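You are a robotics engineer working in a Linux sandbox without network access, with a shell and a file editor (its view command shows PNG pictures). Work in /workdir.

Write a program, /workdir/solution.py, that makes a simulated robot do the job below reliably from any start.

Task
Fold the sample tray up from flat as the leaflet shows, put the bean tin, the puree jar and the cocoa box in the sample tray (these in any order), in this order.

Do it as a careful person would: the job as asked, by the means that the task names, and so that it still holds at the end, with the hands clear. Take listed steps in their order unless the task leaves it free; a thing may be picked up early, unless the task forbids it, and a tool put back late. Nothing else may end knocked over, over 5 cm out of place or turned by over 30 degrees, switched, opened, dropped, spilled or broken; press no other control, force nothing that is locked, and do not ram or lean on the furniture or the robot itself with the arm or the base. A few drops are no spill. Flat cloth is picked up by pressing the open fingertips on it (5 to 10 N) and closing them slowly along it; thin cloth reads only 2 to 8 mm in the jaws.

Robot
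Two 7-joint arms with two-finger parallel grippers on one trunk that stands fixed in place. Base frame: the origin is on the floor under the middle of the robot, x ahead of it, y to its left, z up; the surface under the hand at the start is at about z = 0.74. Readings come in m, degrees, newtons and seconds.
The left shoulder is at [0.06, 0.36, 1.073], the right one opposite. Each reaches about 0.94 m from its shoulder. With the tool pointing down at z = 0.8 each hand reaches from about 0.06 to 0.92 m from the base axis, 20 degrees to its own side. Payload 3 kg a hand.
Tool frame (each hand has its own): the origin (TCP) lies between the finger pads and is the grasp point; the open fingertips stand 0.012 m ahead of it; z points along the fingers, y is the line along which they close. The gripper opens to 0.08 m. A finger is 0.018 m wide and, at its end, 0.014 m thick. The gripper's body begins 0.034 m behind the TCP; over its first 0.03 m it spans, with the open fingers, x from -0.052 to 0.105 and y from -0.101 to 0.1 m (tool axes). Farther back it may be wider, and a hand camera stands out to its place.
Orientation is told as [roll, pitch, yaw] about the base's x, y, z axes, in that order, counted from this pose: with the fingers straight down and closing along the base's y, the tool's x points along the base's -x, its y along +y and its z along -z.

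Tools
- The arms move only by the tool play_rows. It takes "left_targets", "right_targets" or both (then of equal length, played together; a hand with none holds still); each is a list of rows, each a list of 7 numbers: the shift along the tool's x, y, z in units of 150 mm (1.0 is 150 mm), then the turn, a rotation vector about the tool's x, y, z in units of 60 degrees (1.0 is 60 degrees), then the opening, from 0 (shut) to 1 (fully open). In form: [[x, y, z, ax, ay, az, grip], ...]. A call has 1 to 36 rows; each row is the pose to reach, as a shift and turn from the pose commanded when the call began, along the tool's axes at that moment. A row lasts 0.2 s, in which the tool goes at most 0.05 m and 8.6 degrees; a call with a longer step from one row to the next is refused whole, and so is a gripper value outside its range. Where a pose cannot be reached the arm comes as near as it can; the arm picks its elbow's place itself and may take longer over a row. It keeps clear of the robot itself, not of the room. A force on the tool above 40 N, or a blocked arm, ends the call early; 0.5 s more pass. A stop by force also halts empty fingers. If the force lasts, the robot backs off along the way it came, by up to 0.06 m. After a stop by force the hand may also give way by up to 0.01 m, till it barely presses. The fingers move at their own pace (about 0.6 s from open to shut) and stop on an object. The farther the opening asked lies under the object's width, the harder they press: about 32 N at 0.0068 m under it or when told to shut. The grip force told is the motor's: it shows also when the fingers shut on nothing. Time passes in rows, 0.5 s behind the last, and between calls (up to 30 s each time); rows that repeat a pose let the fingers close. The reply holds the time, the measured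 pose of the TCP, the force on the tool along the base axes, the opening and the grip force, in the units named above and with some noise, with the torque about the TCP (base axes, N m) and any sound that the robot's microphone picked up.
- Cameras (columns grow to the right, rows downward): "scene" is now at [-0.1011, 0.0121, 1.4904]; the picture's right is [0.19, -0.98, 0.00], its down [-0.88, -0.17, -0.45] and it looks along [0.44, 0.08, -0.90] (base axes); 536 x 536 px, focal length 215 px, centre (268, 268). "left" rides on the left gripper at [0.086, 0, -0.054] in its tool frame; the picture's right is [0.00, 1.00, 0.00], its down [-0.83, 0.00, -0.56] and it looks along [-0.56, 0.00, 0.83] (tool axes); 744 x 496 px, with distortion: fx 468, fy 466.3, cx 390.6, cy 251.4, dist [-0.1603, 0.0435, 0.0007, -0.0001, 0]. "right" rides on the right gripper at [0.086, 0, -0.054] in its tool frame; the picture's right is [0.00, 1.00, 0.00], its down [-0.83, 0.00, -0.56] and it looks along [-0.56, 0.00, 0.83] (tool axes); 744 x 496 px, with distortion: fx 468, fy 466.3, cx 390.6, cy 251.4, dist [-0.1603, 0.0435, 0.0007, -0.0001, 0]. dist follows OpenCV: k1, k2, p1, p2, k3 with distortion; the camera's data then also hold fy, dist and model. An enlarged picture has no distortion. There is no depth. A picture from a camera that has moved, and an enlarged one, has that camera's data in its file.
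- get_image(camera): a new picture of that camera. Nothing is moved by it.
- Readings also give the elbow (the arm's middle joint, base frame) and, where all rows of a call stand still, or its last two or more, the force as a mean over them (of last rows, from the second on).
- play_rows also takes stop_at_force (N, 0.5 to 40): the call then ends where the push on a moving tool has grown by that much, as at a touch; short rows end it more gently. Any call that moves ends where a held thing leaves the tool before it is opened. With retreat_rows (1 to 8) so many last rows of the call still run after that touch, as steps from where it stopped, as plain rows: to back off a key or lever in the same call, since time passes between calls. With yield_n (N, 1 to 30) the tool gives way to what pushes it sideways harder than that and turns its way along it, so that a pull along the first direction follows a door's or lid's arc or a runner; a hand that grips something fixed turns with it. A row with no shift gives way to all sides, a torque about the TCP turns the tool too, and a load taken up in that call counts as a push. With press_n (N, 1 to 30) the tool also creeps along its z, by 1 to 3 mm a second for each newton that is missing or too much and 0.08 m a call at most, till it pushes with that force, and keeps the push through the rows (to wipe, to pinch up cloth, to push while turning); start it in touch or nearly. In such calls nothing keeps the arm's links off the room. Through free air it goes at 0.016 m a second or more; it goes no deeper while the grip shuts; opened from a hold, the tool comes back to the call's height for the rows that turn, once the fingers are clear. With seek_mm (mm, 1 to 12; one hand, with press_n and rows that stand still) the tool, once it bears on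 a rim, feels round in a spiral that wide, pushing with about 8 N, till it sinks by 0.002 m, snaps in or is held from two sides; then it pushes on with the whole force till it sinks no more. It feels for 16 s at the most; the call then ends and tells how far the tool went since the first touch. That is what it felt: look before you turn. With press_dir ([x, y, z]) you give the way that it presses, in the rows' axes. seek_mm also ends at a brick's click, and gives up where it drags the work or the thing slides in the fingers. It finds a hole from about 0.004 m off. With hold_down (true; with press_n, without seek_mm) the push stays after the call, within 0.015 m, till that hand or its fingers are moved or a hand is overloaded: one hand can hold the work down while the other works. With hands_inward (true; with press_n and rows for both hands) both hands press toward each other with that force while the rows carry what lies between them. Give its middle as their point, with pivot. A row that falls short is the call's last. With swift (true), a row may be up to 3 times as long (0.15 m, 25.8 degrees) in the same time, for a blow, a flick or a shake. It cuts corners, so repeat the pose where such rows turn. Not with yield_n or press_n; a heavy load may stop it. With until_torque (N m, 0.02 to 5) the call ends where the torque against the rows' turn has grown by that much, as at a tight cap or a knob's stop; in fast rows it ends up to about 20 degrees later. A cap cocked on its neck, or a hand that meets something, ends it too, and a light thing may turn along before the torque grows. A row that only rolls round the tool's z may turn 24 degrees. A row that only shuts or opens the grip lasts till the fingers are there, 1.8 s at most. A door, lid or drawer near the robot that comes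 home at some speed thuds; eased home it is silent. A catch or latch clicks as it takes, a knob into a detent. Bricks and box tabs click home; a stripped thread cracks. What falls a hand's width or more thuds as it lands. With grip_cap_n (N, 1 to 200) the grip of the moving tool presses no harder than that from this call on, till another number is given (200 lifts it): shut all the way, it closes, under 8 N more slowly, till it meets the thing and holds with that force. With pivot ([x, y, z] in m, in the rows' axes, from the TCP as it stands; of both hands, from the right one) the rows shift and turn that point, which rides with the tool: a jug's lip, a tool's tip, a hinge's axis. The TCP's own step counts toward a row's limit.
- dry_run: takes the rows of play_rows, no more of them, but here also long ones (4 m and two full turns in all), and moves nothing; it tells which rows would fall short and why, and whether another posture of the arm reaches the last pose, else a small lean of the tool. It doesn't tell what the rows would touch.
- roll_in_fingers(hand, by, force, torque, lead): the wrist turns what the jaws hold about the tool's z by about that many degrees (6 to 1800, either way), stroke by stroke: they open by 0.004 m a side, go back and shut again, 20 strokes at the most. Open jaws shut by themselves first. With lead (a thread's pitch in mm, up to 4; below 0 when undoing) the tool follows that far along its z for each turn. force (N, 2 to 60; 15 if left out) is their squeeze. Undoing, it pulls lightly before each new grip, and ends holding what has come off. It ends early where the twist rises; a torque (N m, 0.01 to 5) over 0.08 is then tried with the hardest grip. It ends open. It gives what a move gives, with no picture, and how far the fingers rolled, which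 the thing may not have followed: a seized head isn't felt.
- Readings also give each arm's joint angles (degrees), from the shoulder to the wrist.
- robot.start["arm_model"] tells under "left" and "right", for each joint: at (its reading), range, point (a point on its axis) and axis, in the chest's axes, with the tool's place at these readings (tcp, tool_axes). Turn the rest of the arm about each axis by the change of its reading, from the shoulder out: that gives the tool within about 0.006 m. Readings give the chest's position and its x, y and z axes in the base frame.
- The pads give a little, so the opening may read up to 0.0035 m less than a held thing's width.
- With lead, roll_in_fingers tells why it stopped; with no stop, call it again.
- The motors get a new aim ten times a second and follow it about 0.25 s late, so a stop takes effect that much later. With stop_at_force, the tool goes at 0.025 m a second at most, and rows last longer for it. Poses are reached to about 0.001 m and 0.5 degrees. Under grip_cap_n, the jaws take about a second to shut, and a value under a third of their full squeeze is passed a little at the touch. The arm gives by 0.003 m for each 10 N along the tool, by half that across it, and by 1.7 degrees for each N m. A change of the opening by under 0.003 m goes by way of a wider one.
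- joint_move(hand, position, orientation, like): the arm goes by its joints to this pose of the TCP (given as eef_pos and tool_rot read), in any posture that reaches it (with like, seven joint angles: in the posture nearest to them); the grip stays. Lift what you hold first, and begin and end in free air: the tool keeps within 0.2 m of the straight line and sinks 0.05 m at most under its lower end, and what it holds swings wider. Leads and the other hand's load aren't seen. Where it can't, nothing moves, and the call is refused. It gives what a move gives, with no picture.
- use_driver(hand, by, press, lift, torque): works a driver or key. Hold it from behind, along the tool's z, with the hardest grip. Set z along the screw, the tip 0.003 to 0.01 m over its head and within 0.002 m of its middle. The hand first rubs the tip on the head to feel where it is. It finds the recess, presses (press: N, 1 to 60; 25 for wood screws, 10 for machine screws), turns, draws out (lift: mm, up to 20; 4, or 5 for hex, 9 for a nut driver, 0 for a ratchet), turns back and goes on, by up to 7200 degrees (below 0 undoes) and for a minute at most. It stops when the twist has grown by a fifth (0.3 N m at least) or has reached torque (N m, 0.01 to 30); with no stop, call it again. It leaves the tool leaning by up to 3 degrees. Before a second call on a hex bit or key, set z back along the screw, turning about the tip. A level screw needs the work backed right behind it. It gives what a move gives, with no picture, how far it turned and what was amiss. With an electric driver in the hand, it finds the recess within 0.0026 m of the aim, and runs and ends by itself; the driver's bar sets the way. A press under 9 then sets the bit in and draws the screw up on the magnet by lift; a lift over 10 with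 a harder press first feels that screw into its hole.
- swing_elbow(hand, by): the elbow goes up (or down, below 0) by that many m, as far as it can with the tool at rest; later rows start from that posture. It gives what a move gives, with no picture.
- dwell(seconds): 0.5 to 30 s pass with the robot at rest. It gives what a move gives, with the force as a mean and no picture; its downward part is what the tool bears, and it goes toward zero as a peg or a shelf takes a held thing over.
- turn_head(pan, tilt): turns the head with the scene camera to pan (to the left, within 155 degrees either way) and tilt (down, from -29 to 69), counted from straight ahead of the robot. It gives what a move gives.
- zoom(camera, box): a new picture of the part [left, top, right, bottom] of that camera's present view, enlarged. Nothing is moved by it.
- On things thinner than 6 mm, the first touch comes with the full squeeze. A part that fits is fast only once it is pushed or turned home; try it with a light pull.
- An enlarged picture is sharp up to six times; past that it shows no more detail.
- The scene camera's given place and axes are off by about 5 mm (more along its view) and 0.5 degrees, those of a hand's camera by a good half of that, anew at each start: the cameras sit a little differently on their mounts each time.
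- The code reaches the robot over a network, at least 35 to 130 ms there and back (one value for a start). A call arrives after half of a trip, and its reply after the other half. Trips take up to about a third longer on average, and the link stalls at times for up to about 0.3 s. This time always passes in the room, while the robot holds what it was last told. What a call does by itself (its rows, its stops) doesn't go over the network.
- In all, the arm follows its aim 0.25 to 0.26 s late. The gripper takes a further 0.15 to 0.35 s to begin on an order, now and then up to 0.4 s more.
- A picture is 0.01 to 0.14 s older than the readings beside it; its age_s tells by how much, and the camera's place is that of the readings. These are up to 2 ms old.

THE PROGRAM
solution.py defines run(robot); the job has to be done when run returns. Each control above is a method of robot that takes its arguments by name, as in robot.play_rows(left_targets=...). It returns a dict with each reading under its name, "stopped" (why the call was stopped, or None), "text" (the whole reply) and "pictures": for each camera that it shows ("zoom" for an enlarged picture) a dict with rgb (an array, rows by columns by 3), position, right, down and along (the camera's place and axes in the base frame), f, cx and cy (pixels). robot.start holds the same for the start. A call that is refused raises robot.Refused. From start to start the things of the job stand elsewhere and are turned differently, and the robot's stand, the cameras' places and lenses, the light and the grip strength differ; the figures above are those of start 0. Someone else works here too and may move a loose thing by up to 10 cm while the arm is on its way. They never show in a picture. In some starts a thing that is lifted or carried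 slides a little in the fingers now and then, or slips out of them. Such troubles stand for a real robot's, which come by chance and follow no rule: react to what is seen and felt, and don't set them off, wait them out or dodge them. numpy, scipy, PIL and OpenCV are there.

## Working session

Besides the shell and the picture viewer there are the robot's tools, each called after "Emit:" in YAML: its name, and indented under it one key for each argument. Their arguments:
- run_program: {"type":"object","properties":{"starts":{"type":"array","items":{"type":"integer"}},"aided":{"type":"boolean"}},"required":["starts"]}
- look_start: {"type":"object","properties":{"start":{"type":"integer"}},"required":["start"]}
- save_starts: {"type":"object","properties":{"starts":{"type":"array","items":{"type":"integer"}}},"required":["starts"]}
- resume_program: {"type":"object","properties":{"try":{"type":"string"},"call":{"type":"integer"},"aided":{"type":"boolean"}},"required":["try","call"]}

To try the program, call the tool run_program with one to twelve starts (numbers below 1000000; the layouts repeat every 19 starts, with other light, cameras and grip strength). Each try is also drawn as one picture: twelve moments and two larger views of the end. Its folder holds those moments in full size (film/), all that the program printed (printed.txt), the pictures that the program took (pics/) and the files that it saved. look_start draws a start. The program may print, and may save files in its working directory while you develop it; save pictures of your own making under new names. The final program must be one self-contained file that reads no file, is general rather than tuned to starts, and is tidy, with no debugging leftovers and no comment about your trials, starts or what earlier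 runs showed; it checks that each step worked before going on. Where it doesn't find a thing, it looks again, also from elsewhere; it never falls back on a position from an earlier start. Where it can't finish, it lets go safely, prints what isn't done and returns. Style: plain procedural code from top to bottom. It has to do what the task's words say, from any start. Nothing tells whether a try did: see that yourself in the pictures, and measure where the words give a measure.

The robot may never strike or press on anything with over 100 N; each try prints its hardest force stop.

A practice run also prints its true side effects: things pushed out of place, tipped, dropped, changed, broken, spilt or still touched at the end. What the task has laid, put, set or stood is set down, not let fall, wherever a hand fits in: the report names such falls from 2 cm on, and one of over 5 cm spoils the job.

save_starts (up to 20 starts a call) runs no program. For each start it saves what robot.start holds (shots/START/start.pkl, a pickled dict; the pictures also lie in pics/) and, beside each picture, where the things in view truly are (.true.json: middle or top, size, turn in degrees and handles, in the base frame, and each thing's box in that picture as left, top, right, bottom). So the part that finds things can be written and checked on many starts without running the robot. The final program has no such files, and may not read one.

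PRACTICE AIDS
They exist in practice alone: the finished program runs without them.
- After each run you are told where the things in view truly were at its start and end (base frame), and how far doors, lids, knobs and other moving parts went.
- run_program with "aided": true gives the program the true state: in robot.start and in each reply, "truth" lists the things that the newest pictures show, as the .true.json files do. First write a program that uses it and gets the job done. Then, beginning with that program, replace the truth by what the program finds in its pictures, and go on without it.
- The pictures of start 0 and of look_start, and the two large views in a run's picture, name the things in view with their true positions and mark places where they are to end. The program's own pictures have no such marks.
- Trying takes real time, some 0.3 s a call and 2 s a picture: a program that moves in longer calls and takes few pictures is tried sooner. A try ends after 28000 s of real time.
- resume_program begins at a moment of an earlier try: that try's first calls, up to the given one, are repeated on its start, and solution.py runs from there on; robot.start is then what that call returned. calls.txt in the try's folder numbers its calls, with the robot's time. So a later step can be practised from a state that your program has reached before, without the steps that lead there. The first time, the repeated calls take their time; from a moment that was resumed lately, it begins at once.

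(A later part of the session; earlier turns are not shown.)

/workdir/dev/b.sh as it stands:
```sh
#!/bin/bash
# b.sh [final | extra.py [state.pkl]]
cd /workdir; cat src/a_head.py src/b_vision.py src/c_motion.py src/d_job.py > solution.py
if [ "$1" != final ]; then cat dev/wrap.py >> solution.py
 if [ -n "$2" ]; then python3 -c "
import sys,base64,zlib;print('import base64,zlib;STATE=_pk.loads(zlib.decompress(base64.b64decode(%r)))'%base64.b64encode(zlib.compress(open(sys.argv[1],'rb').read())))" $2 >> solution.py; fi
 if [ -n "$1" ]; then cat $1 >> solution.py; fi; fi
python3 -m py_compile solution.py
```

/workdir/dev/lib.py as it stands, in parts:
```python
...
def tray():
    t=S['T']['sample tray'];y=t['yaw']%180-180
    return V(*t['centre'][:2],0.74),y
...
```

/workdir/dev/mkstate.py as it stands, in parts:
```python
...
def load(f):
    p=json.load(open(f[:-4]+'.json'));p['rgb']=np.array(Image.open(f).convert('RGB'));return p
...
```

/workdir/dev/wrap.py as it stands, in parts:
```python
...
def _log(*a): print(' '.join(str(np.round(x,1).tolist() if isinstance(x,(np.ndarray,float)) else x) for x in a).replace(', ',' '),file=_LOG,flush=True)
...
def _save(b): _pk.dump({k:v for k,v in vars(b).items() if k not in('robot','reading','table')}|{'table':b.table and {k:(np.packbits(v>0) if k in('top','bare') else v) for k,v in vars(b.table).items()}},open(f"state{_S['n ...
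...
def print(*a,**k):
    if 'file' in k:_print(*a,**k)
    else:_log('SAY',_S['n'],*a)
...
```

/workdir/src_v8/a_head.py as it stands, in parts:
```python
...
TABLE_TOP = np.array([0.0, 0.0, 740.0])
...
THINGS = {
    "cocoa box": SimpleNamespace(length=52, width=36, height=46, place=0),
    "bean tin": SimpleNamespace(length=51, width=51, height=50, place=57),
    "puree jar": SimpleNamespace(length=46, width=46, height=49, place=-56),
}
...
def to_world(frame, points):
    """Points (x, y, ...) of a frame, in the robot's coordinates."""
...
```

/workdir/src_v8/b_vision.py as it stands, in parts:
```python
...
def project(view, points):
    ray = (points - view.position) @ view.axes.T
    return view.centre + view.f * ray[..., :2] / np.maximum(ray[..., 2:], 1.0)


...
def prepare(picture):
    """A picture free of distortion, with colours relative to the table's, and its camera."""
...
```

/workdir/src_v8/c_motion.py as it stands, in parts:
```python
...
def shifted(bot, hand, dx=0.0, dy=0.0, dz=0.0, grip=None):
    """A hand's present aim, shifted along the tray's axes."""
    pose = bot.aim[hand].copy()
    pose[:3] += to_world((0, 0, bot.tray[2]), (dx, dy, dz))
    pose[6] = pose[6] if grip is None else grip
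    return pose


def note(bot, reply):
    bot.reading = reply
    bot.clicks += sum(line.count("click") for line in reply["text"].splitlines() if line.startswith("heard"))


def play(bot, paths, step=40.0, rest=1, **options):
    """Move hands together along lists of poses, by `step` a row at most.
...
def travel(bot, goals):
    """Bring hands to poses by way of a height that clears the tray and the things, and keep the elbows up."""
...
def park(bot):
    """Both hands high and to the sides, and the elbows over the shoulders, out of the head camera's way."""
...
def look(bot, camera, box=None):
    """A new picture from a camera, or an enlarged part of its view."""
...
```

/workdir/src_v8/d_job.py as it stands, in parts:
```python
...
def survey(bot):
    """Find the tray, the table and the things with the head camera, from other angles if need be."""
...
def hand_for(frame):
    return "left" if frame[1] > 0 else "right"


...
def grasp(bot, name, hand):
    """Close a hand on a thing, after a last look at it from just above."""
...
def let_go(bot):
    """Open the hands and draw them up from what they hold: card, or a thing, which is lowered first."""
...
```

View /tmp/a.png

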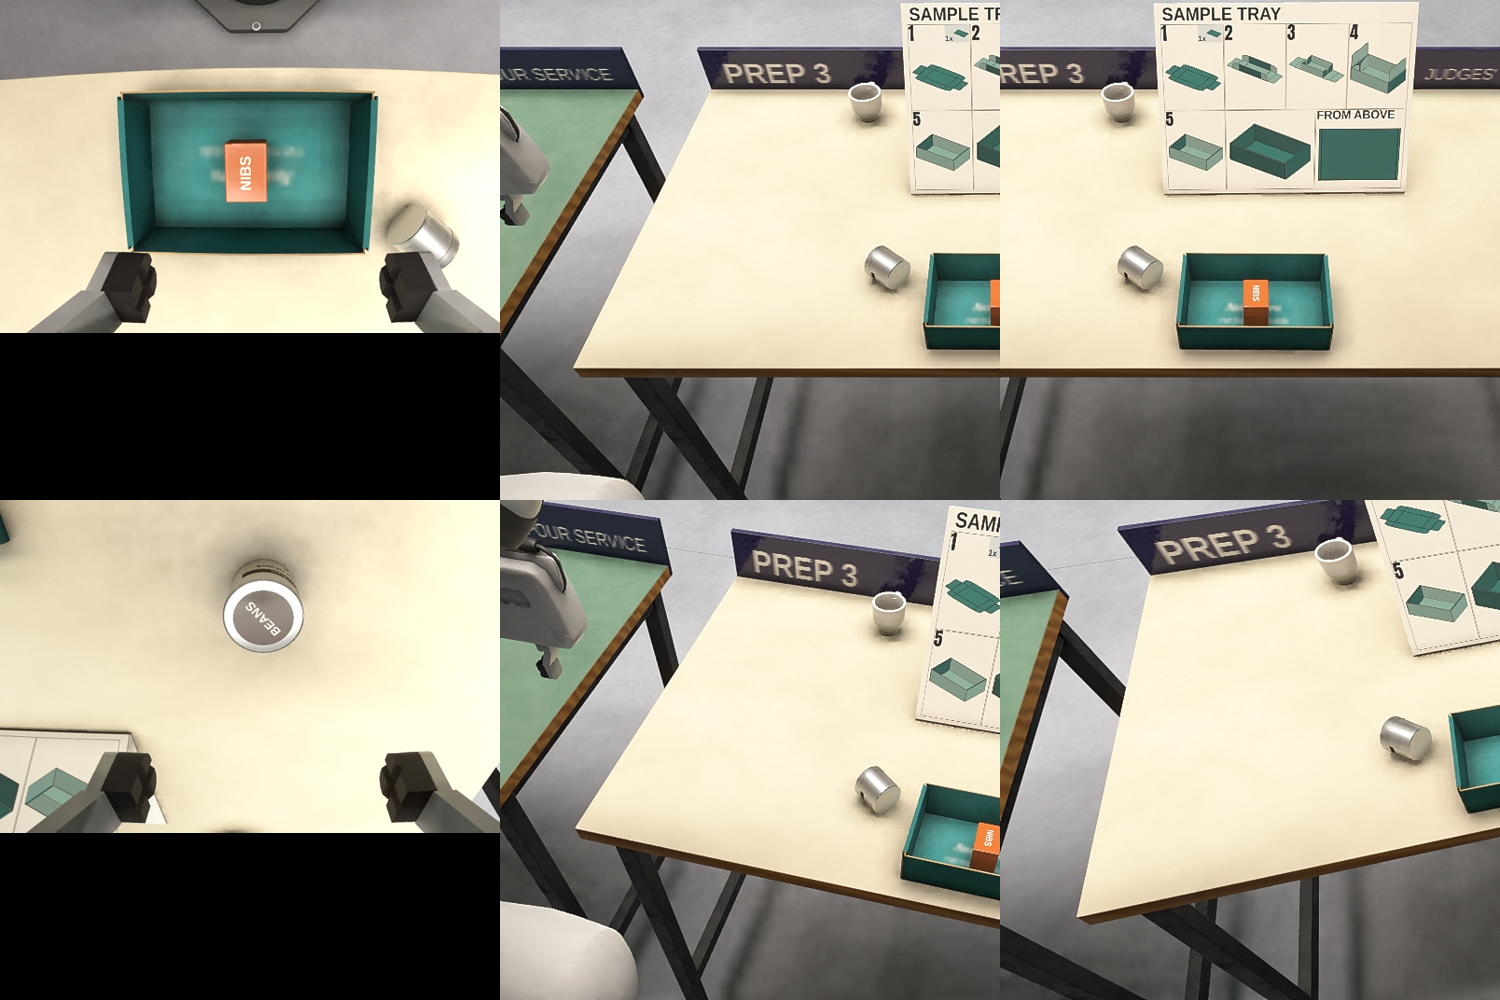

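```bash
cd /workdir; cat > dev/r10.py <<'E'
import json as _json
def fold_tray(bot):
    survey(bot);rng=np.random.default_rng(int(abs(bot.tray[0])*1000))
    for name in list(bot.things):
        h=hand_for(bot.things[name])
        for _ in range(2):
            try:
                grasp(bot,name,h);p=shifted(bot,h,dz=22);q=p.copy();q[4]=58;q[3]=np.clip(q[3]+rng.uniform(-50,50),-70,70)
                play(bot,{h:[p,q]},20,2);play(bot,{h:[shifted(bot,h,grip=1)]},rest=5);break
            except Trouble as t:_log('SAY',t);let_go(bot)
        try:p=shifted(bot,h,dz=90);q=p.copy();q[4]=0;play(bot,{h:[p,q]})
        except Trouble as t:_log('SAY',t)
    park(bot);out=[]
    for pan,tilt in((0,50),(15,58)):
        note(bot,bot.robot.turn_head(pan=pan,tilt=tilt));wide=look(bot,'scene')
        for y in(400,0,-400):
            m=project(wide,to_world(bot.table.edge,(230,y,0)));look(bot,'scene',np.clip([*(m-85),*(m+85)],0,535).astype(int).tolist())
    for name in THINGS:
        c=np.array(_S['T'][name]['centre'])*1e3;h=hand_for(c)
        for k in range(2):
            try:travel(bot,{h:np.array([c[0]+rng.uniform(-12,12),c[1]+rng.uniform(-12,12),160,rng.uniform(-70,70),0,0,1])});look(bot,h)
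            except Trouble as t:_log('SAY',t)
    _save(bot);_json.dump({n:_S['T'][n] for n in THINGS},open('lying.json','w'));raise SystemError('done')
E
dev/b.sh dev/r10.py
```

```text
(no output)
```

Emit:
run_program:
  starts: [4000,4002,4003,4005,4008,4009,3013,2020]
  aided: true

```text
start 4000: the program ran to its end; ended at 104 s after 64 calls; force stops 0; side effects: none; picture: runs/079_start4000/film.png
truly, at the start (base frame, m): sample tray middle [0.526, 0.138, 0.741], turned -111.0 degrees; bean tin middle [0.362, 0.355, 0.765], turned 42.0 degrees; sample tray inside top [0.53, 0.136, 0.742], turned -111.0 degrees; puree jar middle [0.489, -0.357, 0.764], turned 104.0 degrees; cocoa box middle [0.527, -0.197, 0.763], turned 127.0 degrees; sample tray left outer wall middle [0.574, 0.263, 0.741], turned to 0.0 degrees (shut 90.0, open 0.0); sample tray front wall middle [0.438, 0.171, 0.741], turned to 0.0 degrees (shut 90.0, open 0.0); sample tray left front ear middle [0.486, 0.295, 0.741], turned to 0.0 degrees (shut 90.0, open 0.0); sample tray left wall top middle [0.584, 0.292, 0.741], turned to 0.0 degrees (shut 90.0, open 0.0); sample tray left inner wall middle [0.595, 0.321, 0.741], turned to 0.0 degrees (shut 90.0, open 0.0); sample tray back wall middle [0.615, 0.104, 0.741], turned to 0.0 degrees (shut 90.0, open 0.0); sample tray left back ear middle [0.66, 0.229, 0.741], turned to 0.0 degrees (shut 90.0, open 0.0); sample tray right outer wall middle [0.479, 0.012, 0.741], turned to 0.0 degrees (shut 90.0, open 0.0); sample tray right front ear middle [0.392, 0.046, 0.741], turned to 0.0 degrees (shut 90.0, open 0.0); sample tray right wall top middle [0.468, -0.017, 0.741], turned to 0.0 degrees (shut 90.0,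 open 0.0); sample tray right back ear middle [0.566, -0.02, 0.741], turned to 0.0 degrees (shut 90.0, open 0.0)
truly, at the end (base frame, m): sample tray middle [0.526, 0.138, 0.741], turned -111.0 degrees; bean tin middle [0.375, 0.349, 0.765], turned 86.0 degrees; sample tray inside top [0.53, 0.136, 0.742], turned -111.0 degrees; puree jar middle [0.51, -0.344, 0.763], turned 104.0 degrees; cocoa box middle [0.541, -0.188, 0.758], turned 122.0 degrees; sample tray left front ear middle [0.486, 0.295, 0.741], turned to 0.0 degrees (shut 90.0, open 0.0); sample tray front wall middle [0.438, 0.171, 0.741], turned to 0.0 degrees (shut 90.0, open 0.0); sample tray left wall top middle [0.584, 0.292, 0.741], turned to 0.0 degrees (shut 90.0, open 0.0); sample tray left outer wall middle [0.574, 0.263, 0.741], turned to 0.0 degrees (shut 90.0, open 0.0); sample tray left inner wall middle [0.595, 0.321, 0.741], turned to 0.0 degrees (shut 90.0, open 0.0); sample tray right front ear middle [0.392, 0.046, 0.741], turned to 0.0 degrees (shut 90.0, open 0.0); sample tray right inner wall middle [0.457, -0.045, 0.741], turned to 0.0 degrees (shut 90.0, open 0.0); sample tray left back ear middle [0.66, 0.229, 0.741], turned to 0.0 degrees (shut 90.0, open 0.0); sample tray right wall top middle [0.468, -0.017, 0.741], turned to 0.0 degrees (shut 90.0, open 0.0); sample tray right back ear middle [0.566, -0.02, 0.741], turned to 0.0 degrees (shut 90.0, open 0.0); sample tray back wall middle [0.615, 0.104, 0.741], turned to 0.0 degrees (shut 90.0, open 0.0)
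truly, parts that move: sample tray left outer wall turns from 90 (shut) to 0 (open) degrees: 0 at the start, 0 to 0 on the way, 0 at the end; sample tray front wall turns from 90 (shut) to 0 (open) degrees: 0 at the start, 0 to 0 on the way, 0 at the end; sample tray left front ear turns from 90 (shut) to 0 (open) degrees: 0 at the start, 0 to 0 on the way, 0 at the end; sample tray left wall top turns from 90 (shut) to 0 (open) degrees: 0 at the start, 0 to 0 on the way, 0 at the end; sample tray left inner wall turns from 90 (shut) to 0 (open) degrees: 0 at the start, 0 to 0 on the way, 0 at the end; sample tray back wall turns from 90 (shut) to 0 (open) degrees: 0 at the start, 0 to 0 on the way, 0 at the end; sample tray left back ear turns from 90 (shut) to 0 (open) degrees: 0 at the start, 0 to 0 on the way, 0 at the end; sample tray right outer wall turns from 90 (shut) to 0 (open) degrees: 0 at the start, 0 to 0 on the way, 0 at the end

start 4002: the program ran to its end; ended at 113 s after 69 calls; force stops 0; side effects: none; picture: runs/079_start4002/film.png
truly, at the start (base frame, m): sample tray middle [0.377, 0.101, 0.741], turned -115.0 degrees; bean tin middle [0.361, 0.552, 0.765], turned -158.0 degrees; sample tray inside top [0.381, 0.099, 0.742], turned -115.0 degrees; puree jar middle [0.581, -0.111, 0.764], turned 69.0 degrees; cocoa box middle [0.552, -0.237, 0.763], turned 139.0 degrees; sample tray right back ear middle [0.405, -0.059, 0.741], turned to 0.0 degrees (shut 90.0, open 0.0); sample tray back wall middle [0.463, 0.061, 0.741], turned to 0.0 degrees (shut 90.0, open 0.0); sample tray right outer wall middle [0.32, -0.021, 0.741], turned to 0.0 degrees (shut 90.0, open 0.0); sample tray right wall top middle [0.307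, -0.049, 0.741], turned to 0.0 degrees (shut 90.0, open 0.0); sample tray right inner wall middle [0.294, -0.076, 0.741], turned to 0.0 degrees (shut 90.0, open 0.0); sample tray left inner wall middle [0.46, 0.278, 0.741], turned to 0.0 degrees (shut 90.0, open 0.0); sample tray left wall top middle [0.447, 0.251, 0.741], turned to 0.0 degrees (shut 90.0, open 0.0); leaflet middle [0.755, 0.02, 0.873], turned -92.0 degrees; sample tray left outer wall middle [0.434, 0.223, 0.741], turned to 0.0 degrees (shut 90.0, open 0.0); sample tray left back ear middle [0.518, 0.182, 0.741], turned to 0.0 degrees (shut 90.0, open 0.0); sample tray left front ear middle [0.349, 0.261, 0.741], turned to 0.0 degrees (shut 90.0, open 0.0)
truly, at the end (base frame, m): sample tray middle [0.377, 0.101, 0.741], turned -115.0 degrees; bean tin middle [0.366, 0.548, 0.765], turned -48.0 degrees; sample tray inside top [0.381, 0.099, 0.742], turned -115.0 degrees; puree jar middle [0.599, -0.126, 0.763], turned 44.0 degrees; cocoa box middle [0.553, -0.222, 0.758], turned 162.0 degrees; leaflet middle [0.768, 0.017, 0.873], turned -89.0 degrees; sample tray right back ear middle [0.405, -0.059, 0.741], turned to 0.0 degrees (shut 90.0, open 0.0); sample tray back wall middle [0.463, 0.061, 0.741], turned to 0.0 degrees (shut 90.0, open 0.0); sample tray left inner wall middle [0.46, 0.278, 0.741], turned to 0.0 degrees (shut 90.0, open 0.0); sample tray left front ear middle [0.349, 0.261, 0.741], turned to 0.0 degrees (shut 90.0, open 0.0); sample tray right outer wall middle [0.32, -0.021, 0.741], turned to 0.0 degrees (shut 90.0, open 0.0); sample tray right wall top middle [0.307, -0.049, 0.741], turned to 0.0 degrees (shut 90.0, open 0.0); sample tray left wall top middle [0.447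, 0.251, 0.741], turned to 0.0 degrees (shut 90.0, open 0.0); sample tray right inner wall middle [0.294, -0.076, 0.741], turned to 0.0 degrees (shut 90.0, open 0.0); sample tray left back ear middle [0.518, 0.182, 0.741], turned to 0.0 degrees (shut 90.0, open 0.0); sample tray left outer wall middle [0.434, 0.223, 0.741], turned to 0.0 degrees (shut 90.0, open 0.0)
truly, parts that move: sample tray right back ear turns from 90 (shut) to 0 (open) degrees: 0 at the start, 0 to 0 on the way, 0 at the end; sample tray back wall turns from 90 (shut) to 0 (open) degrees: 0 at the start, 0 to 0 on the way, 0 at the end; sample tray right outer wall turns from 90 (shut) to 0 (open) degrees: 0 at the start, 0 to 0 on the way, 0 at the end; sample tray right wall top turns from 90 (shut) to 0 (open) degrees: 0 at the start, 0 to 0 on the way, 0 at the end; sample tray right inner wall turns from 90 (shut) to 0 (open) degrees: 0 at the start, 0 to 0 on the way, 0 at the end; sample tray left inner wall turns from 90 (shut) to 0 (open) degrees: 0 at the start, 0 to 0 on the way, 0 at the end; sample tray left wall top turns from 90 (shut) to 0 (open) degrees: 0 at the start, 0 to 0 on the way, 0 at the end; sample tray left outer wall turns from 90 (shut) to 0 (open) degrees: 0 at the start, 0 to 0 on the way, 0 at the end

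start 4003: the program ran to its end; ended at 120 s after 86 calls; force stops 0; side effects: none; picture: runs/079_start4003/film.png
truly, at the start (base frame, m): sample tray middle [0.695, 0.114, 0.741], turned -122.0 degrees; bean tin middle [0.614, 0.408, 0.765], turned 163.0 degrees; sample tray inside top [0.699, 0.112, 0.742], turned -122.0 degrees; puree jar middle [0.714, -0.269, 0.764], turned 4.0 degrees; cocoa box middle [0.623, -0.42, 0.763], turned 169.0 degrees; sample tray right inner wall middle [0.591, -0.052, 0.741], turned to 0.0 degrees (shut 90.0, open 0.0); sample tray right back ear middle [0.704, -0.048, 0.741], turned to 0.0 degrees (shut 90.0, open 0.0); sample tray right wall top middle [0.607, -0.027, 0.741], turned to 0.0 degrees (shut 90.0, open 0.0); sample tray right outer wall middle [0.624, 0.0, 0.741], turned to 0.0 degrees (shut 90.0, open 0.0); sample tray front wall middle [0.615, 0.164, 0.741], turned to 0.0 degrees (shut 90.0, open 0.0); sample tray right front ear middle [0.546, 0.05, 0.741], turned to 0.0 degrees (shut 90.0, open 0.0); leaflet middle [0.933, -0.126, 0.873], turned -93.0 degrees; sample tray left front ear middle [0.687, 0.276, 0.741], turned to 0.0 degrees (shut 90.0, open 0.0); sample tray back wall middle [0.775, 0.063, 0.741], turned to 0.0 degrees (shut 90.0, open 0.0); sample tray left outer wall middle [0.766, 0.228, 0.741], turned to 0.0 degrees (shut 90.0, open 0.0); sample tray left wall top middle [0.783, 0.254, 0.741], turned to 0.0 degrees (shut 90.0, open 0.0)
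truly, at the end (base frame, m): sample tray middle [0.695, 0.114, 0.741], turned -122.0 degrees; bean tin middle [0.619, 0.392, 0.765], turned -136.0 degrees; sample tray inside top [0.699, 0.112, 0.742], turned -122.0 degrees; puree jar middle [0.71, -0.278, 0.772], turned -17.0 degrees; cocoa box middle [0.644, -0.422, 0.766], turned -94.0 degrees; sample tray left front ear middle [0.687, 0.276, 0.741], turned to 0.0 degrees (shut 90.0, open 0.0); sample tray left inner wall middle [0.799, 0.28, 0.741], turned to 0.0 degrees (shut 90.0, open 0.0); leaflet middle [0.933, -0.126, 0.873], turned -93.0 degrees; sample tray left wall top middle [0.783, 0.254, 0.741], turned to 0.0 degrees (shut 90.0, open 0.0); sample tray left outer wall middle [0.766, 0.228, 0.741], turned to 0.0 degrees (shut 90.0, open 0.0); sample tray right back ear middle [0.704, -0.048, 0.741], turned to 0.0 degrees (shut 90.0, open 0.0); sample tray front wall middle [0.615, 0.164, 0.741], turned to 0.0 degrees (shut 90.0, open 0.0); sample tray right inner wall middle [0.591, -0.052, 0.741], turned to 0.0 degrees (shut 90.0, open 0.0); sample tray right wall top middle [0.607, -0.027, 0.741], turned to 0.0 degrees (shut 90.0, open 0.0); sample tray right outer wall middle [0.624, 0.0, 0.741], turned to 0.0 degrees (shut 90.0, open 0.0); sample tray left back ear middle [0.844, 0.177, 0.741], turned to 0.0 degrees (shut 90.0, open 0.0)
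truly, parts that move: sample tray right inner wall turns from 90 (shut) to 0 (open) degrees: 0 at the start, 0 to 0 on the way, 0 at the end; sample tray right back ear turns from 90 (shut) to 0 (open) degrees: 0 at the start, 0 to 0 on the way, 0 at the end; sample tray right wall top turns from 90 (shut) to 0 (open) degrees: 0 at the start, 0 to 0 on the way, 0 at the end; sample tray right outer wall turns from 90 (shut) to 0 (open) degrees: 0 at the start, 0 to 0 on the way, 0 at the end; sample tray front wall turns from 90 (shut) to 0 (open) degrees: 0 at the start, 0 to 0 on the way, 0 at the end; sample tray right front ear turns from 90 (shut) to 0 (open) degrees: 0 at the start, 0 to 0 on the way, 0 at the end; sample tray left front ear turns from 90 (shut) to 0 (open) degrees: 0 at the start, 0 to 0 on the way, 0 at the end; sample tray back wall turns from 90 (shut) to 0 (open) degrees: 0 at the start, 0 to 0 on the way, 0 at the end

start 4005: the program ran to its end; ended at 128 s after 80 calls; force stops 0; side effects: puree jar was let fall 2 cm into its place; cocoa box was let fall 2 cm into its place; picture: runs/079_start4005/film.png
truly, at the start (base frame, m): sample tray middle [0.69, -0.022, 0.741], turned -87.0 degrees; bean tin middle [0.536, 0.259, 0.765], turned 103.0 degrees; sample tray inside top [0.694, -0.022, 0.742], turned -87.0 degrees; puree jar middle [0.6, -0.26, 0.764], turned -75.0 degrees; cocoa box middle [0.755, -0.298, 0.763], turned -19.0 degrees; sample tray right front ear middle [0.605, -0.16, 0.741], turned to 0.0 degrees (shut 90.0, open 0.0); sample tray right inner wall middle [0.701, -0.218, 0.741], turned to 0.0 degrees (shut 90.0, open 0.0); sample tray right wall top middle [0.699, -0.187,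 0.741], turned to 0.0 degrees (shut 90.0, open 0.0); sample tray right outer wall middle [0.697, -0.157, 0.741], turned to 0.0 degrees (shut 90.0, open 0.0); sample tray left front ear middle [0.59, 0.105, 0.741], turned to 0.0 degrees (shut 90.0, open 0.0); sample tray left inner wall middle [0.68, 0.173, 0.741], turned to 0.0 degrees (shut 90.0, open 0.0); sample tray left wall top middle [0.682, 0.143, 0.741], turned to 0.0 degrees (shut 90.0, open 0.0); sample tray left outer wall middle [0.683, 0.112, 0.741], turned to 0.0 degrees (shut 90.0, open 0.0); sample tray front wall middle [0.596, -0.027, 0.741], turned to 0.0 degrees (shut 90.0, open 0.0); sample tray left back ear middle [0.776, 0.115, 0.741], turned to 0.0 degrees (shut 90.0, open 0.0); sample tray right back ear middle [0.79, -0.15, 0.741], turned to 0.0 degrees (shut 90.0, open 0.0)
truly, at the end (base frame, m): sample tray middle [0.69, -0.022, 0.741], turned -87.0 degrees; bean tin middle [0.545, 0.251, 0.765], turned 57.0 degrees; sample tray inside top [0.694, -0.022, 0.742], turned -87.0 degrees; puree jar middle [0.625, -0.267, 0.763], turned -122.0 degrees; cocoa box middle [0.726, -0.3, 0.763], turned 9.0 degrees; sample tray right inner wall middle [0.701, -0.218, 0.741], turned to 0.0 degrees (shut 90.0, open 0.0); sample tray right front ear middle [0.605, -0.16, 0.741], turned to 0.0 degrees (shut 90.0, open 0.0); sample tray right wall top middle [0.699, -0.187, 0.741], turned to 0.0 degrees (shut 90.0, open 0.0); sample tray right outer wall middle [0.697, -0.157, 0.741], turned to 0.0 degrees (shut 90.0, open 0.0); sample tray left inner wall middle [0.68, 0.173, 0.741], turned to 0.0 degrees (shut 90.0, open 0.0); sample tray left front ear middle [0.59, 0.105, 0.741], turned to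 0.0 degrees (shut 90.0, open 0.0); sample tray left wall top middle [0.682, 0.143, 0.741], turned to 0.0 degrees (shut 90.0, open 0.0); sample tray left outer wall middle [0.683, 0.112, 0.741], turned to 0.0 degrees (shut 90.0, open 0.0); sample tray right back ear middle [0.79, -0.15, 0.741], turned to 0.0 degrees (shut 90.0, open 0.0); sample tray front wall middle [0.596, -0.027, 0.741], turned to 0.0 degrees (shut 90.0, open 0.0); sample tray left back ear middle [0.776, 0.115, 0.741], turned to 0.0 degrees (shut 90.0, open 0.0)
truly, parts that move: sample tray right front ear turns from 90 (shut) to 0 (open) degrees: 0 at the start, 0 to 0 on the way, 0 at the end; sample tray right inner wall turns from 90 (shut) to 0 (open) degrees: 0 at the start, 0 to 0 on the way, 0 at the end; sample tray right wall top turns from 90 (shut) to 0 (open) degrees: 0 at the start, 0 to 0 on the way, 0 at the end; sample tray right outer wall turns from 90 (shut) to 0 (open) degrees: 0 at the start, 0 to 0 on the way, 0 at the end; sample tray left front ear turns from 90 (shut) to 0 (open) degrees: 0 at the start, 0 to 0 on the way, 0 at the end; sample tray left inner wall turns from 90 (shut) to 0 (open) degrees: 0 at the start, 0 to 0 on the way, 0 at the end; sample tray left wall top turns from 90 (shut) to 0 (open) degrees: 0 at the start, 0 to 0 on the way, 0 at the end; sample tray left outer wall turns from 90 (shut) to 0 (open) degrees: 0 at the start, 0 to 0 on the way, 0 at the end

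start 4008: the program ran to its end; ended at 100 s after 64 calls; force stops 0; side effects: puree jar was let fall 2 cm into its place; picture: runs/079_start4008/film.png
truly, at the start (base frame, m): sample tray middle [0.468, 0.157, 0.741], turned -108.0 degrees; bean tin middle [0.628, 0.451, 0.765], turned 137.0 degrees; sample tray inside top [0.472, 0.156, 0.742], turned -108.0 degrees; puree jar middle [0.543, -0.155, 0.764], turned -148.0 degrees; cocoa box middle [0.58, -0.276, 0.763], turned 145.0 degrees; sample tray left outer wall middle [0.511, 0.285, 0.741], turned to 0.0 degrees (shut 90.0, open 0.0); sample tray left wall top middle [0.52, 0.314, 0.741], turned to 0.0 degrees (shut 90.0, open 0.0); sample tray left front ear middle [0.422, 0.312, 0.741], turned to 0.0 degrees (shut 90.0, open 0.0); sample tray left inner wall middle [0.53, 0.343, 0.741], turned to 0.0 degrees (shut 90.0, open 0.0); sample tray right back ear middle [0.515, 0.002, 0.741], turned to 0.0 degrees (shut 90.0, open 0.0); sample tray left back ear middle [0.598, 0.254, 0.741], turned to 0.0 degrees (shut 90.0, open 0.0); sample tray front wall middle [0.378, 0.187, 0.741], turned to 0.0 degrees (shut 90.0, open 0.0); sample tray back wall middle [0.558, 0.127, 0.741], turned to 0.0 degrees (shut 90.0, open 0.0); leaflet middle [0.873, -0.017, 0.873], turned -86.0 degrees; sample tray right inner wall middle [0.407, -0.029, 0.741], turned to 0.0 degrees (shut 90.0, open 0.0); sample tray right wall top middle [0.416, 0.0, 0.741], turned to 0.0 degrees (shut 90.0, open 0.0)
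truly, at the end (base frame, m): sample tray middle [0.468, 0.157, 0.741], turned -108.0 degrees; bean tin middle [0.641, 0.458, 0.765], turned 122.0 degrees; sample tray inside top [0.472, 0.156, 0.742], turned -108.0 degrees; puree jar middle [0.568, -0.159, 0.763], turned -133.0 degrees; cocoa box middle [0.602, -0.283, 0.766], turned -110.0 degrees; sample tray right back ear middle [0.515, 0.002, 0.741], turned to 0.0 degrees (shut 90.0, open 0.0); sample tray left inner wall middle [0.53, 0.343, 0.741], turned to 0.0 degrees (shut 90.0, open 0.0); sample tray left wall top middle [0.52, 0.314, 0.741], turned to 0.0 degrees (shut 90.0, open 0.0); sample tray right inner wall middle [0.407, -0.029, 0.741], turned to 0.0 degrees (shut 90.0, open 0.0); sample tray left back ear middle [0.598, 0.254, 0.741], turned to 0.0 degrees (shut 90.0, open 0.0); sample tray right wall top middle [0.416, 0.0, 0.741], turned to 0.0 degrees (shut 90.0, open 0.0); sample tray left outer wall middle [0.511, 0.285, 0.741], turned to 0.0 degrees (shut 90.0, open 0.0); sample tray right outer wall middle [0.426, 0.029, 0.741], turned to 0.0 degrees (shut 90.0, open 0.0); espresso cup middle [0.91, 0.36, 0.768], turned -10.0 degrees; sample tray left front ear middle [0.422, 0.312, 0.741], turned to 0.0 degrees (shut 90.0, open 0.0); sample tray back wall middle [0.558, 0.127, 0.741], turned to 0.0 degrees (shut 90.0, open 0.0)
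truly, parts that move: sample tray left outer wall turns from 90 (shut) to 0 (open) degrees: 0 at the start, 0 to 0 on the way, 0 at the end; sample tray left wall top turns from 90 (shut) to 0 (open) degrees: 0 at the start, 0 to 0 on the way, 0 at the end; sample tray left front ear turns from 90 (shut) to 0 (open) degrees: 0 at the start, 0 to 0 on the way, 0 at the end; sample tray left inner wall turns from 90 (shut) to 0 (open) degrees: 0 at the start, 0 to 0 on the way, 0 at the end; sample tray right back ear turns from 90 (shut) to 0 (open) degrees: 0 at the start, 0 to 0 on the way, 0 at the end; sample tray left back ear turns from 90 (shut) to 0 (open) degrees: 0 at the start, 0 to 0 on the way, 0 at the end; sample tray front wall turns from 90 (shut) to 0 (open) degrees: 0 at the start, 0 to 0 on the way, 0 at the end; sample tray back wall turns from 90 (shut) to 0 (open) degrees: 0 at the start, 0 to 0 on the way, 0 at the end

start 4009: the program ran to its end; ended at 101 s after 65 calls; force stops 0; side effects: none; picture: runs/079_start4009/film.png
truly, at the start (base frame, m): sample tray middle [0.496, 0.041, 0.741], turned 84.0 degrees; bean tin middle [0.476, 0.354, 0.765], turned 27.0 degrees; sample tray inside top [0.492, 0.041, 0.742], turned 84.0 degrees; puree jar middle [0.576, -0.257, 0.764], turned 158.0 degrees; cocoa box middle [0.36, -0.274, 0.763], turned -75.0 degrees; sample tray right wall top middle [0.514, 0.205, 0.741], turned to 0.0 degrees (shut 90.0, open 0.0); sample tray right outer wall middle [0.51, 0.175, 0.741], turned to 0.0 degrees (shut 90.0, open 0.0); sample tray right inner wall middle [0.517, 0.235, 0.741], turned to 0.0 degrees (shut 90.0, open 0.0); sample tray right front ear middle [0.603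, 0.163, 0.741], turned to 0.0 degrees (shut 90.0, open 0.0); sample tray right back ear middle [0.418, 0.183, 0.741], turned to 0.0 degrees (shut 90.0, open 0.0); sample tray front wall middle [0.59, 0.031, 0.741], turned to 0.0 degrees (shut 90.0, open 0.0); sample tray back wall middle [0.402, 0.051, 0.741], turned to 0.0 degrees (shut 90.0, open 0.0); leaflet middle [0.806, 0.039, 0.873], turned -94.0 degrees; sample tray left outer wall middle [0.481, -0.093, 0.741], turned to 0.0 degrees (shut 90.0, open 0.0); sample tray left front ear middle [0.574, -0.101, 0.741], turned to 0.0 degrees (shut 90.0, open 0.0); sample tray left back ear middle [0.389, -0.081, 0.741], turned to 0.0 degrees (shut 90.0, open 0.0)
truly, at the end (base frame, m): sample tray middle [0.496, 0.041, 0.741], turned 84.0 degrees; bean tin middle [0.482, 0.352, 0.765], turned 41.0 degrees; sample tray inside top [0.492, 0.041, 0.742], turned 84.0 degrees; puree jar middle [0.604, -0.253, 0.763], turned 76.0 degrees; cocoa box middle [0.374, -0.264, 0.758], turned -47.0 degrees; sample tray right inner wall middle [0.517, 0.235, 0.741], turned to 0.0 degrees (shut 90.0, open 0.0); sample tray left front ear middle [0.574, -0.101, 0.741], turned to 0.0 degrees (shut 90.0, open 0.0); sample tray left inner wall middle [0.474, -0.154, 0.741], turned to 0.0 degrees (shut 90.0, open 0.0); sample tray right wall top middle [0.514, 0.205, 0.741], turned to 0.0 degrees (shut 90.0, open 0.0); sample tray left wall top middle [0.478, -0.123, 0.741], turned to 0.0 degrees (shut 90.0, open 0.0); sample tray right back ear middle [0.418, 0.183, 0.741], turned to 0.0 degrees (shut 90.0, open 0.0); sample tray right outer wall middle [0.51, 0.175, 0.741], turned to 0.0 degrees (shut 90.0, open 0.0); sample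 tray left outer wall middle [0.481, -0.093, 0.741], turned to 0.0 degrees (shut 90.0, open 0.0); sample tray right front ear middle [0.603, 0.163, 0.741], turned to 0.0 degrees (shut 90.0, open 0.0); sample tray left back ear middle [0.389, -0.081, 0.741], turned to 0.0 degrees (shut 90.0, open 0.0); sample tray front wall middle [0.59, 0.031, 0.741], turned to 0.0 degrees (shut 90.0, open 0.0)
truly, parts that move: sample tray right wall top turns from 90 (shut) to 0 (open) degrees: 0 at the start, 0 to 0 on the way, 0 at the end; sample tray right outer wall turns from 90 (shut) to 0 (open) degrees: 0 at the start, 0 to 0 on the way, 0 at the end; sample tray right inner wall turns from 90 (shut) to 0 (open) degrees: 0 at the start, 0 to 0 on the way, 0 at the end; sample tray right front ear turns from 90 (shut) to 0 (open) degrees: 0 at the start, 0 to 0 on the way, 0 at the end; sample tray right back ear turns from 90 (shut) to 0 (open) degrees: 0 at the start, 0 to 0 on the way, 0 at the end; sample tray front wall turns from 90 (shut) to 0 (open) degrees: 0 at the start, 0 to 0 on the way, 0 at the end; sample tray back wall turns from 90 (shut) to 0 (open) degrees: 0 at the start, 0 to 0 on the way, 0 at the end; sample tray left outer wall turns from 90 (shut) to 0 (open) degrees: 0 at the start, 0 to 0 on the way, 0 at the end

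start 3013: the program ran to its end; ended at 107 s after 71 calls; force stops 0; side effects: none; picture: runs/079_start3013/film.png
truly, at the start (base frame, m): sample tray middle [0.428, -0.052, 0.741], turned -68.0 degrees; bean tin middle [0.382, 0.252, 0.765], turned 163.0 degrees; sample tray inside top [0.432, -0.051, 0.742], turned -68.0 degrees; puree jar middle [0.579, -0.343, 0.764], turned -89.0 degrees; cocoa box middle [0.406, -0.348, 0.763], turned -90.0 degrees; sample tray right inner wall middle [0.503, -0.233, 0.741], turned to 0.0 degrees (shut 90.0, open 0.0); sample tray right wall top middle [0.491, -0.205, 0.741], turned to 0.0 degrees (shut 90.0, open 0.0); sample tray right front ear middle [0.393, -0.21, 0.741], turned to 0.0 degrees (shut 90.0, open 0.0); sample tray right outer wall middle [0.48, -0.176, 0.741], turned to 0.0 degrees (shut 90.0, open 0.0); sample tray left outer wall middle [0.377, 0.072, 0.741], turned to 0.0 degrees (shut 90.0, open 0.0); sample tray left wall top middle [0.365, 0.101, 0.741], turned to 0.0 degrees (shut 90.0, open 0.0); sample tray left back ear middle [0.463, 0.106, 0.741], turned to 0.0 degrees (shut 90.0, open 0.0); sample tray left inner wall middle [0.353, 0.129, 0.741], turned to 0.0 degrees (shut 90.0, open 0.0); sample tray left front ear middle [0.291, 0.035, 0.741], turned to 0.0 degrees (shut 90.0, open 0.0); sample tray back wall middle [0.516, -0.016, 0.741], turned to 0.0 degrees (shut 90.0, open 0.0); sample tray right back ear middle [0.565, -0.139, 0.741], turned to 0.0 degrees (shut 90.0, open 0.0)
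truly, at the end (base frame, m): sample tray middle [0.428, -0.052, 0.741], turned -68.0 degrees; bean tin middle [0.414, 0.239, 0.765], turned -51.0 degrees; sample tray inside top [0.432, -0.051, 0.742], turned -68.0 degrees; puree jar middle [0.586, -0.317, 0.763], turned -20.0 degrees; cocoa box middle [0.419, -0.355, 0.758], turned -126.0 degrees; sample tray left inner wall middle [0.353, 0.129, 0.741], turned to 0.0 degrees (shut 90.0, open 0.0); sample tray right inner wall middle [0.503, -0.233, 0.741], turned to 0.0 degrees (shut 90.0, open 0.0); sample tray left wall top middle [0.365, 0.101, 0.741], turned to 0.0 degrees (shut 90.0, open 0.0); sample tray left back ear middle [0.463, 0.106, 0.741], turned to 0.0 degrees (shut 90.0, open 0.0); sample tray right wall top middle [0.491, -0.205, 0.741], turned to 0.0 degrees (shut 90.0, open 0.0); sample tray left outer wall middle [0.377, 0.072, 0.741], turned to 0.0 degrees (shut 90.0, open 0.0); sample tray right outer wall middle [0.48, -0.176, 0.741], turned to 0.0 degrees (shut 90.0, open 0.0); sample tray right back ear middle [0.565, -0.139, 0.741], turned to 0.0 degrees (shut 90.0, open 0.0); leaflet middle [0.738, -0.112, 0.873], turned -84.0 degrees; sample tray right front ear middle [0.393, -0.21, 0.741], turned to 0.0 degrees (shut 90.0, open 0.0); sample tray left front ear middle [0.291, 0.035, 0.741], turned to 0.0 degrees (shut 90.0, open 0.0)
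truly, parts that move: sample tray right inner wall turns from 90 (shut) to 0 (open) degrees: 0 at the start, 0 to 0 on the way, 0 at the end; sample tray right wall top turns from 90 (shut) to 0 (open) degrees: 0 at the start, 0 to 0 on the way, 0 at the end; sample tray right front ear turns from 90 (shut) to 0 (open) degrees: 0 at the start, 0 to 0 on the way, 0 at the end; sample tray right outer wall turns from 90 (shut) to 0 (open) degrees: 0 at the start, 0 to 0 on the way, 0 at the end; sample tray left outer wall turns from 90 (shut) to 0 (open) degrees: 0 at the start, 0 to 0 on the way, 0 at the end; sample tray left wall top turns from 90 (shut) to 0 (open) degrees: 0 at the start, 0 to 0 on the way, 0 at the end; sample tray left back ear turns from 90 (shut) to 0 (open) degrees: 0 at the start, 0 to 0 on the way, 0 at the end; sample tray left inner wall turns from 90 (shut) to 0 (open) degrees: 0 at the start, 0 to 0 on the way, 0 at the end

start 2020: the program ran to its end; ended at 104 s after 68 calls; force stops 0; side effects: puree jar was let fall 2 cm into its place; picture: runs/079_start2020/film.png
truly, at the start (base frame, m): sample tray middle [0.439, 0.051, 0.741], turned -125.0 degrees; bean tin middle [0.406, 0.418, 0.765], turned 130.0 degrees; sample tray inside top [0.443, 0.049, 0.742], turned -125.0 degrees; puree jar middle [0.317, -0.173, 0.764], turned 150.0 degrees; cocoa box middle [0.573, -0.136, 0.763], turned 43.0 degrees; sample tray right back ear middle [0.439, -0.111, 0.741], turned to 0.0 degrees (shut 90.0, open 0.0); sample tray left front ear middle [0.44, 0.214, 0.741], turned to 0.0 degrees (shut 90.0, open 0.0); sample tray left inner wall middle [0.552, 0.211, 0.741], turned to 0.0 degrees (shut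 90.0, open 0.0); sample tray left wall top middle [0.535, 0.186, 0.741], turned to 0.0 degrees (shut 90.0, open 0.0); sample tray left outer wall middle [0.517, 0.161, 0.741], turned to 0.0 degrees (shut 90.0, open 0.0); sample tray back wall middle [0.517, -0.003, 0.741], turned to 0.0 degrees (shut 90.0, open 0.0); sample tray right wall top middle [0.344, -0.083, 0.741], turned to 0.0 degrees (shut 90.0, open 0.0); sample tray right inner wall middle [0.326, -0.108, 0.741], turned to 0.0 degrees (shut 90.0, open 0.0); sample tray right outer wall middle [0.362, -0.058, 0.741], turned to 0.0 degrees (shut 90.0, open 0.0); sample tray front wall middle [0.362, 0.106, 0.741], turned to 0.0 degrees (shut 90.0, open 0.0); sample tray left back ear middle [0.592, 0.106, 0.741], turned to 0.0 degrees (shut 90.0, open 0.0)
truly, at the end (base frame, m): sample tray middle [0.44, 0.053, 0.741], turned -125.0 degrees; bean tin middle [0.426, 0.413, 0.765], turned 104.0 degrees; sample tray inside top [0.443, 0.05, 0.742], turned -125.0 degrees; puree jar middle [0.333, -0.163, 0.763], turned 142.0 degrees; cocoa box middle [0.582, -0.114, 0.766], turned -20.0 degrees; sample tray right inner wall middle [0.327, -0.107, 0.741], turned to -0.1 degrees (shut 90.0, open 0.0); sample tray right wall top middle [0.344, -0.082, 0.741], turned to -0.1 degrees (shut 90.0, open 0.0); sample tray right outer wall middle [0.362, -0.057, 0.741], turned to 0.1 degrees (shut 90.0, open 0.0); sample tray right back ear middle [0.439, -0.11, 0.741], turned to 0.0 degrees (shut 90.0, open 0.0); sample tray right front ear middle [0.287, -0.002, 0.741], turned to -0.0 degrees (shut 90.0, open 0.0); sample tray left front ear middle [0.441, 0.215, 0.741], turned to -0.0 degrees (shut 90.0, open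 0.0); sample tray back wall middle [0.517, -0.002, 0.741], turned to 0.0 degrees (shut 90.0, open 0.0); sample tray left inner wall middle [0.553, 0.212, 0.741], turned to 0.0 degrees (shut 90.0, open 0.0); sample tray left wall top middle [0.535, 0.187, 0.741], turned to 0.0 degrees (shut 90.0, open 0.0); sample tray front wall middle [0.363, 0.107, 0.741], turned to -0.0 degrees (shut 90.0, open 0.0); sample tray left outer wall middle [0.518, 0.162, 0.741], turned to -0.0 degrees (shut 90.0, open 0.0)
truly, parts that move: sample tray right back ear turns from 90 (shut) to 0 (open) degrees: 0 at the start, 0 to 0 on the way, 0 at the end; sample tray left front ear turns from 90 (shut) to 0 (open) degrees: 0 at the start, 0 to 0 on the way, -0 at the end; sample tray left inner wall turns from 90 (shut) to 0 (open) degrees: 0 at the start, 0 to 0 on the way, 0 at the end; sample tray left wall top turns from 90 (shut) to 0 (open) degrees: 0 at the start, 0 to 0 on the way, 0 at the end; sample tray left outer wall turns from 90 (shut) to 0 (open) degrees: 0 at the start, 0 to 0 on the way, -0 at the end; sample tray back wall turns from 90 (shut) to 0 (open) degrees: 0 at the start, 0 to 0 on the way, 0 at the end; sample tray right wall top turns from 90 (shut) to 0 (open) degrees: 0 at the start, -0.1 to 0 on the way, -0.1 at the end; sample tray right inner wall turns from 90 (shut) to 0 (open) degrees: 0 at the start, -0.1 to 0 on the way, -0.1 at the end
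```

```bash
cd /workdir; for r in runs/079*; do echo $r $(grep -c '^SAY' $r/log.txt) $(python3 -c "
import json;d=json.load(open('$r/lying.json'));print([(round(t['centre'][0]*1e3),round(t['centre'][1]*1e3),round(t['tilt'])) for t in d.values()])"); done; python3 -c "
import json;print(json.load(open('runs/079_start4000/lying.json'))['bean tin'])"; ls runs/079_start4000/pics | grep png | tr '\n' ' '
```

```text
runs/079_start2020 0 [(582, -114, 90), (426, 413, 89), (333, -163, 89)]
runs/079_start3013 0 [(419, -355, 90), (414, 239, 89), (586, -317, 90)]
runs/079_start4000 0 [(541, -188, 90), (375, 349, 89), (510, -344, 90)]
runs/079_start4002 0 [(553, -222, 90), (366, 548, 89), (599, -126, 90)]
runs/079_start4003 2 [(644, -422, 90), (619, 392, 89), (710, -278, 45)]
runs/079_start4005 2 [(726, -300, 0), (545, 251, 89), (625, -267, 90)]
runs/079_start4008 0 [(602, -283, 90), (641, 458, 89), (568, -159, 90)]
runs/079_start4009 0 [(374, -264, 90), (482, 352, 89), (604, -253, 90)]
{'name': 'bean tin', 'centre': [0.375, 0.349, 0.765], 'size': [0.051, 0.051, 0.05], 'yaw': 86.0, 'tilt': 89, 'foot_top_z': [0.729, 0.802]}
000_left.png 000_right.png 000_scene.png 005_scene.png 006_zoom.png 007_zoom.png 008_zoom.png 012_right.png 024_left.png 037_right.png 050_scene.png 051_zoom.png 052_zoom.png 053_zoom.png 055_scene.png 056_zoom.png 057_zoom.png 058_zoom.png 061_right.png 065_right.png 069_left.png 072_left.png 076_right.png 079_right.png 
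```

```bash
cd /workdir; cat > dev/lying.py <<'E'
import sys,os;sys.path.insert(0,'/workdir/dev')
from mkstate import *
def cases():
    out=[]
    for r in sorted(glob.glob('/workdir/runs/079*')):
        T=json.load(open(r+'/lying.json'));st=pickle.load(open(glob.glob(r+'/state*.pkl')[0],'rb'))
        fs=sorted(glob.glob(r+'/pics/*.png'));last=[f for f in fs if 'scene' in f][-2];fs=[f for f in fs if f>last and 'scene' not in f]
        out.append((r,{n:np.array(t['centre'])*1e3-TABLE_TOP for n,t in T.items()},st,fs[:6],fs[6:]))
    return out
def crop(v,c,half=60,img=None):
    p=project(v,c);s=half*v.f/np.linalg.norm(c-v.position);img=np.clip(v.colour*190,0,255).astype(np.uint8) if img is None else img
    return cv2.warpAffine(img,np.array([[2*s/150,0,p[0]-s],[0,2*s/150,p[1]-s]]),(150,150),flags=cv2.WARP_INVERSE_MAP|cv2.INTER_LINEAR)
if __name__=='__main__':
    rows=[]
    for r,T,st,Z,H in cases():
        Z=[prepare(load(f)) for f in Z[:3]];H=[prepare(load(f)) for f in H];row=[]
        for k,(n,c) in enumerate(T.items()):
            z=min(Z,key=lambda v:np.linalg.norm(project(v,c)-np.array(v.bright.shape[::-1])/2))
            row+=[crop(v,c) for v in(z,H[2*k],H[2*k+1])]
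        rows.append(np.hstack(row))
    Image.fromarray(np.vstack(rows)).save('/tmp/a.png')
E
python3 dev/lying.py
```

```text
(no output)
```

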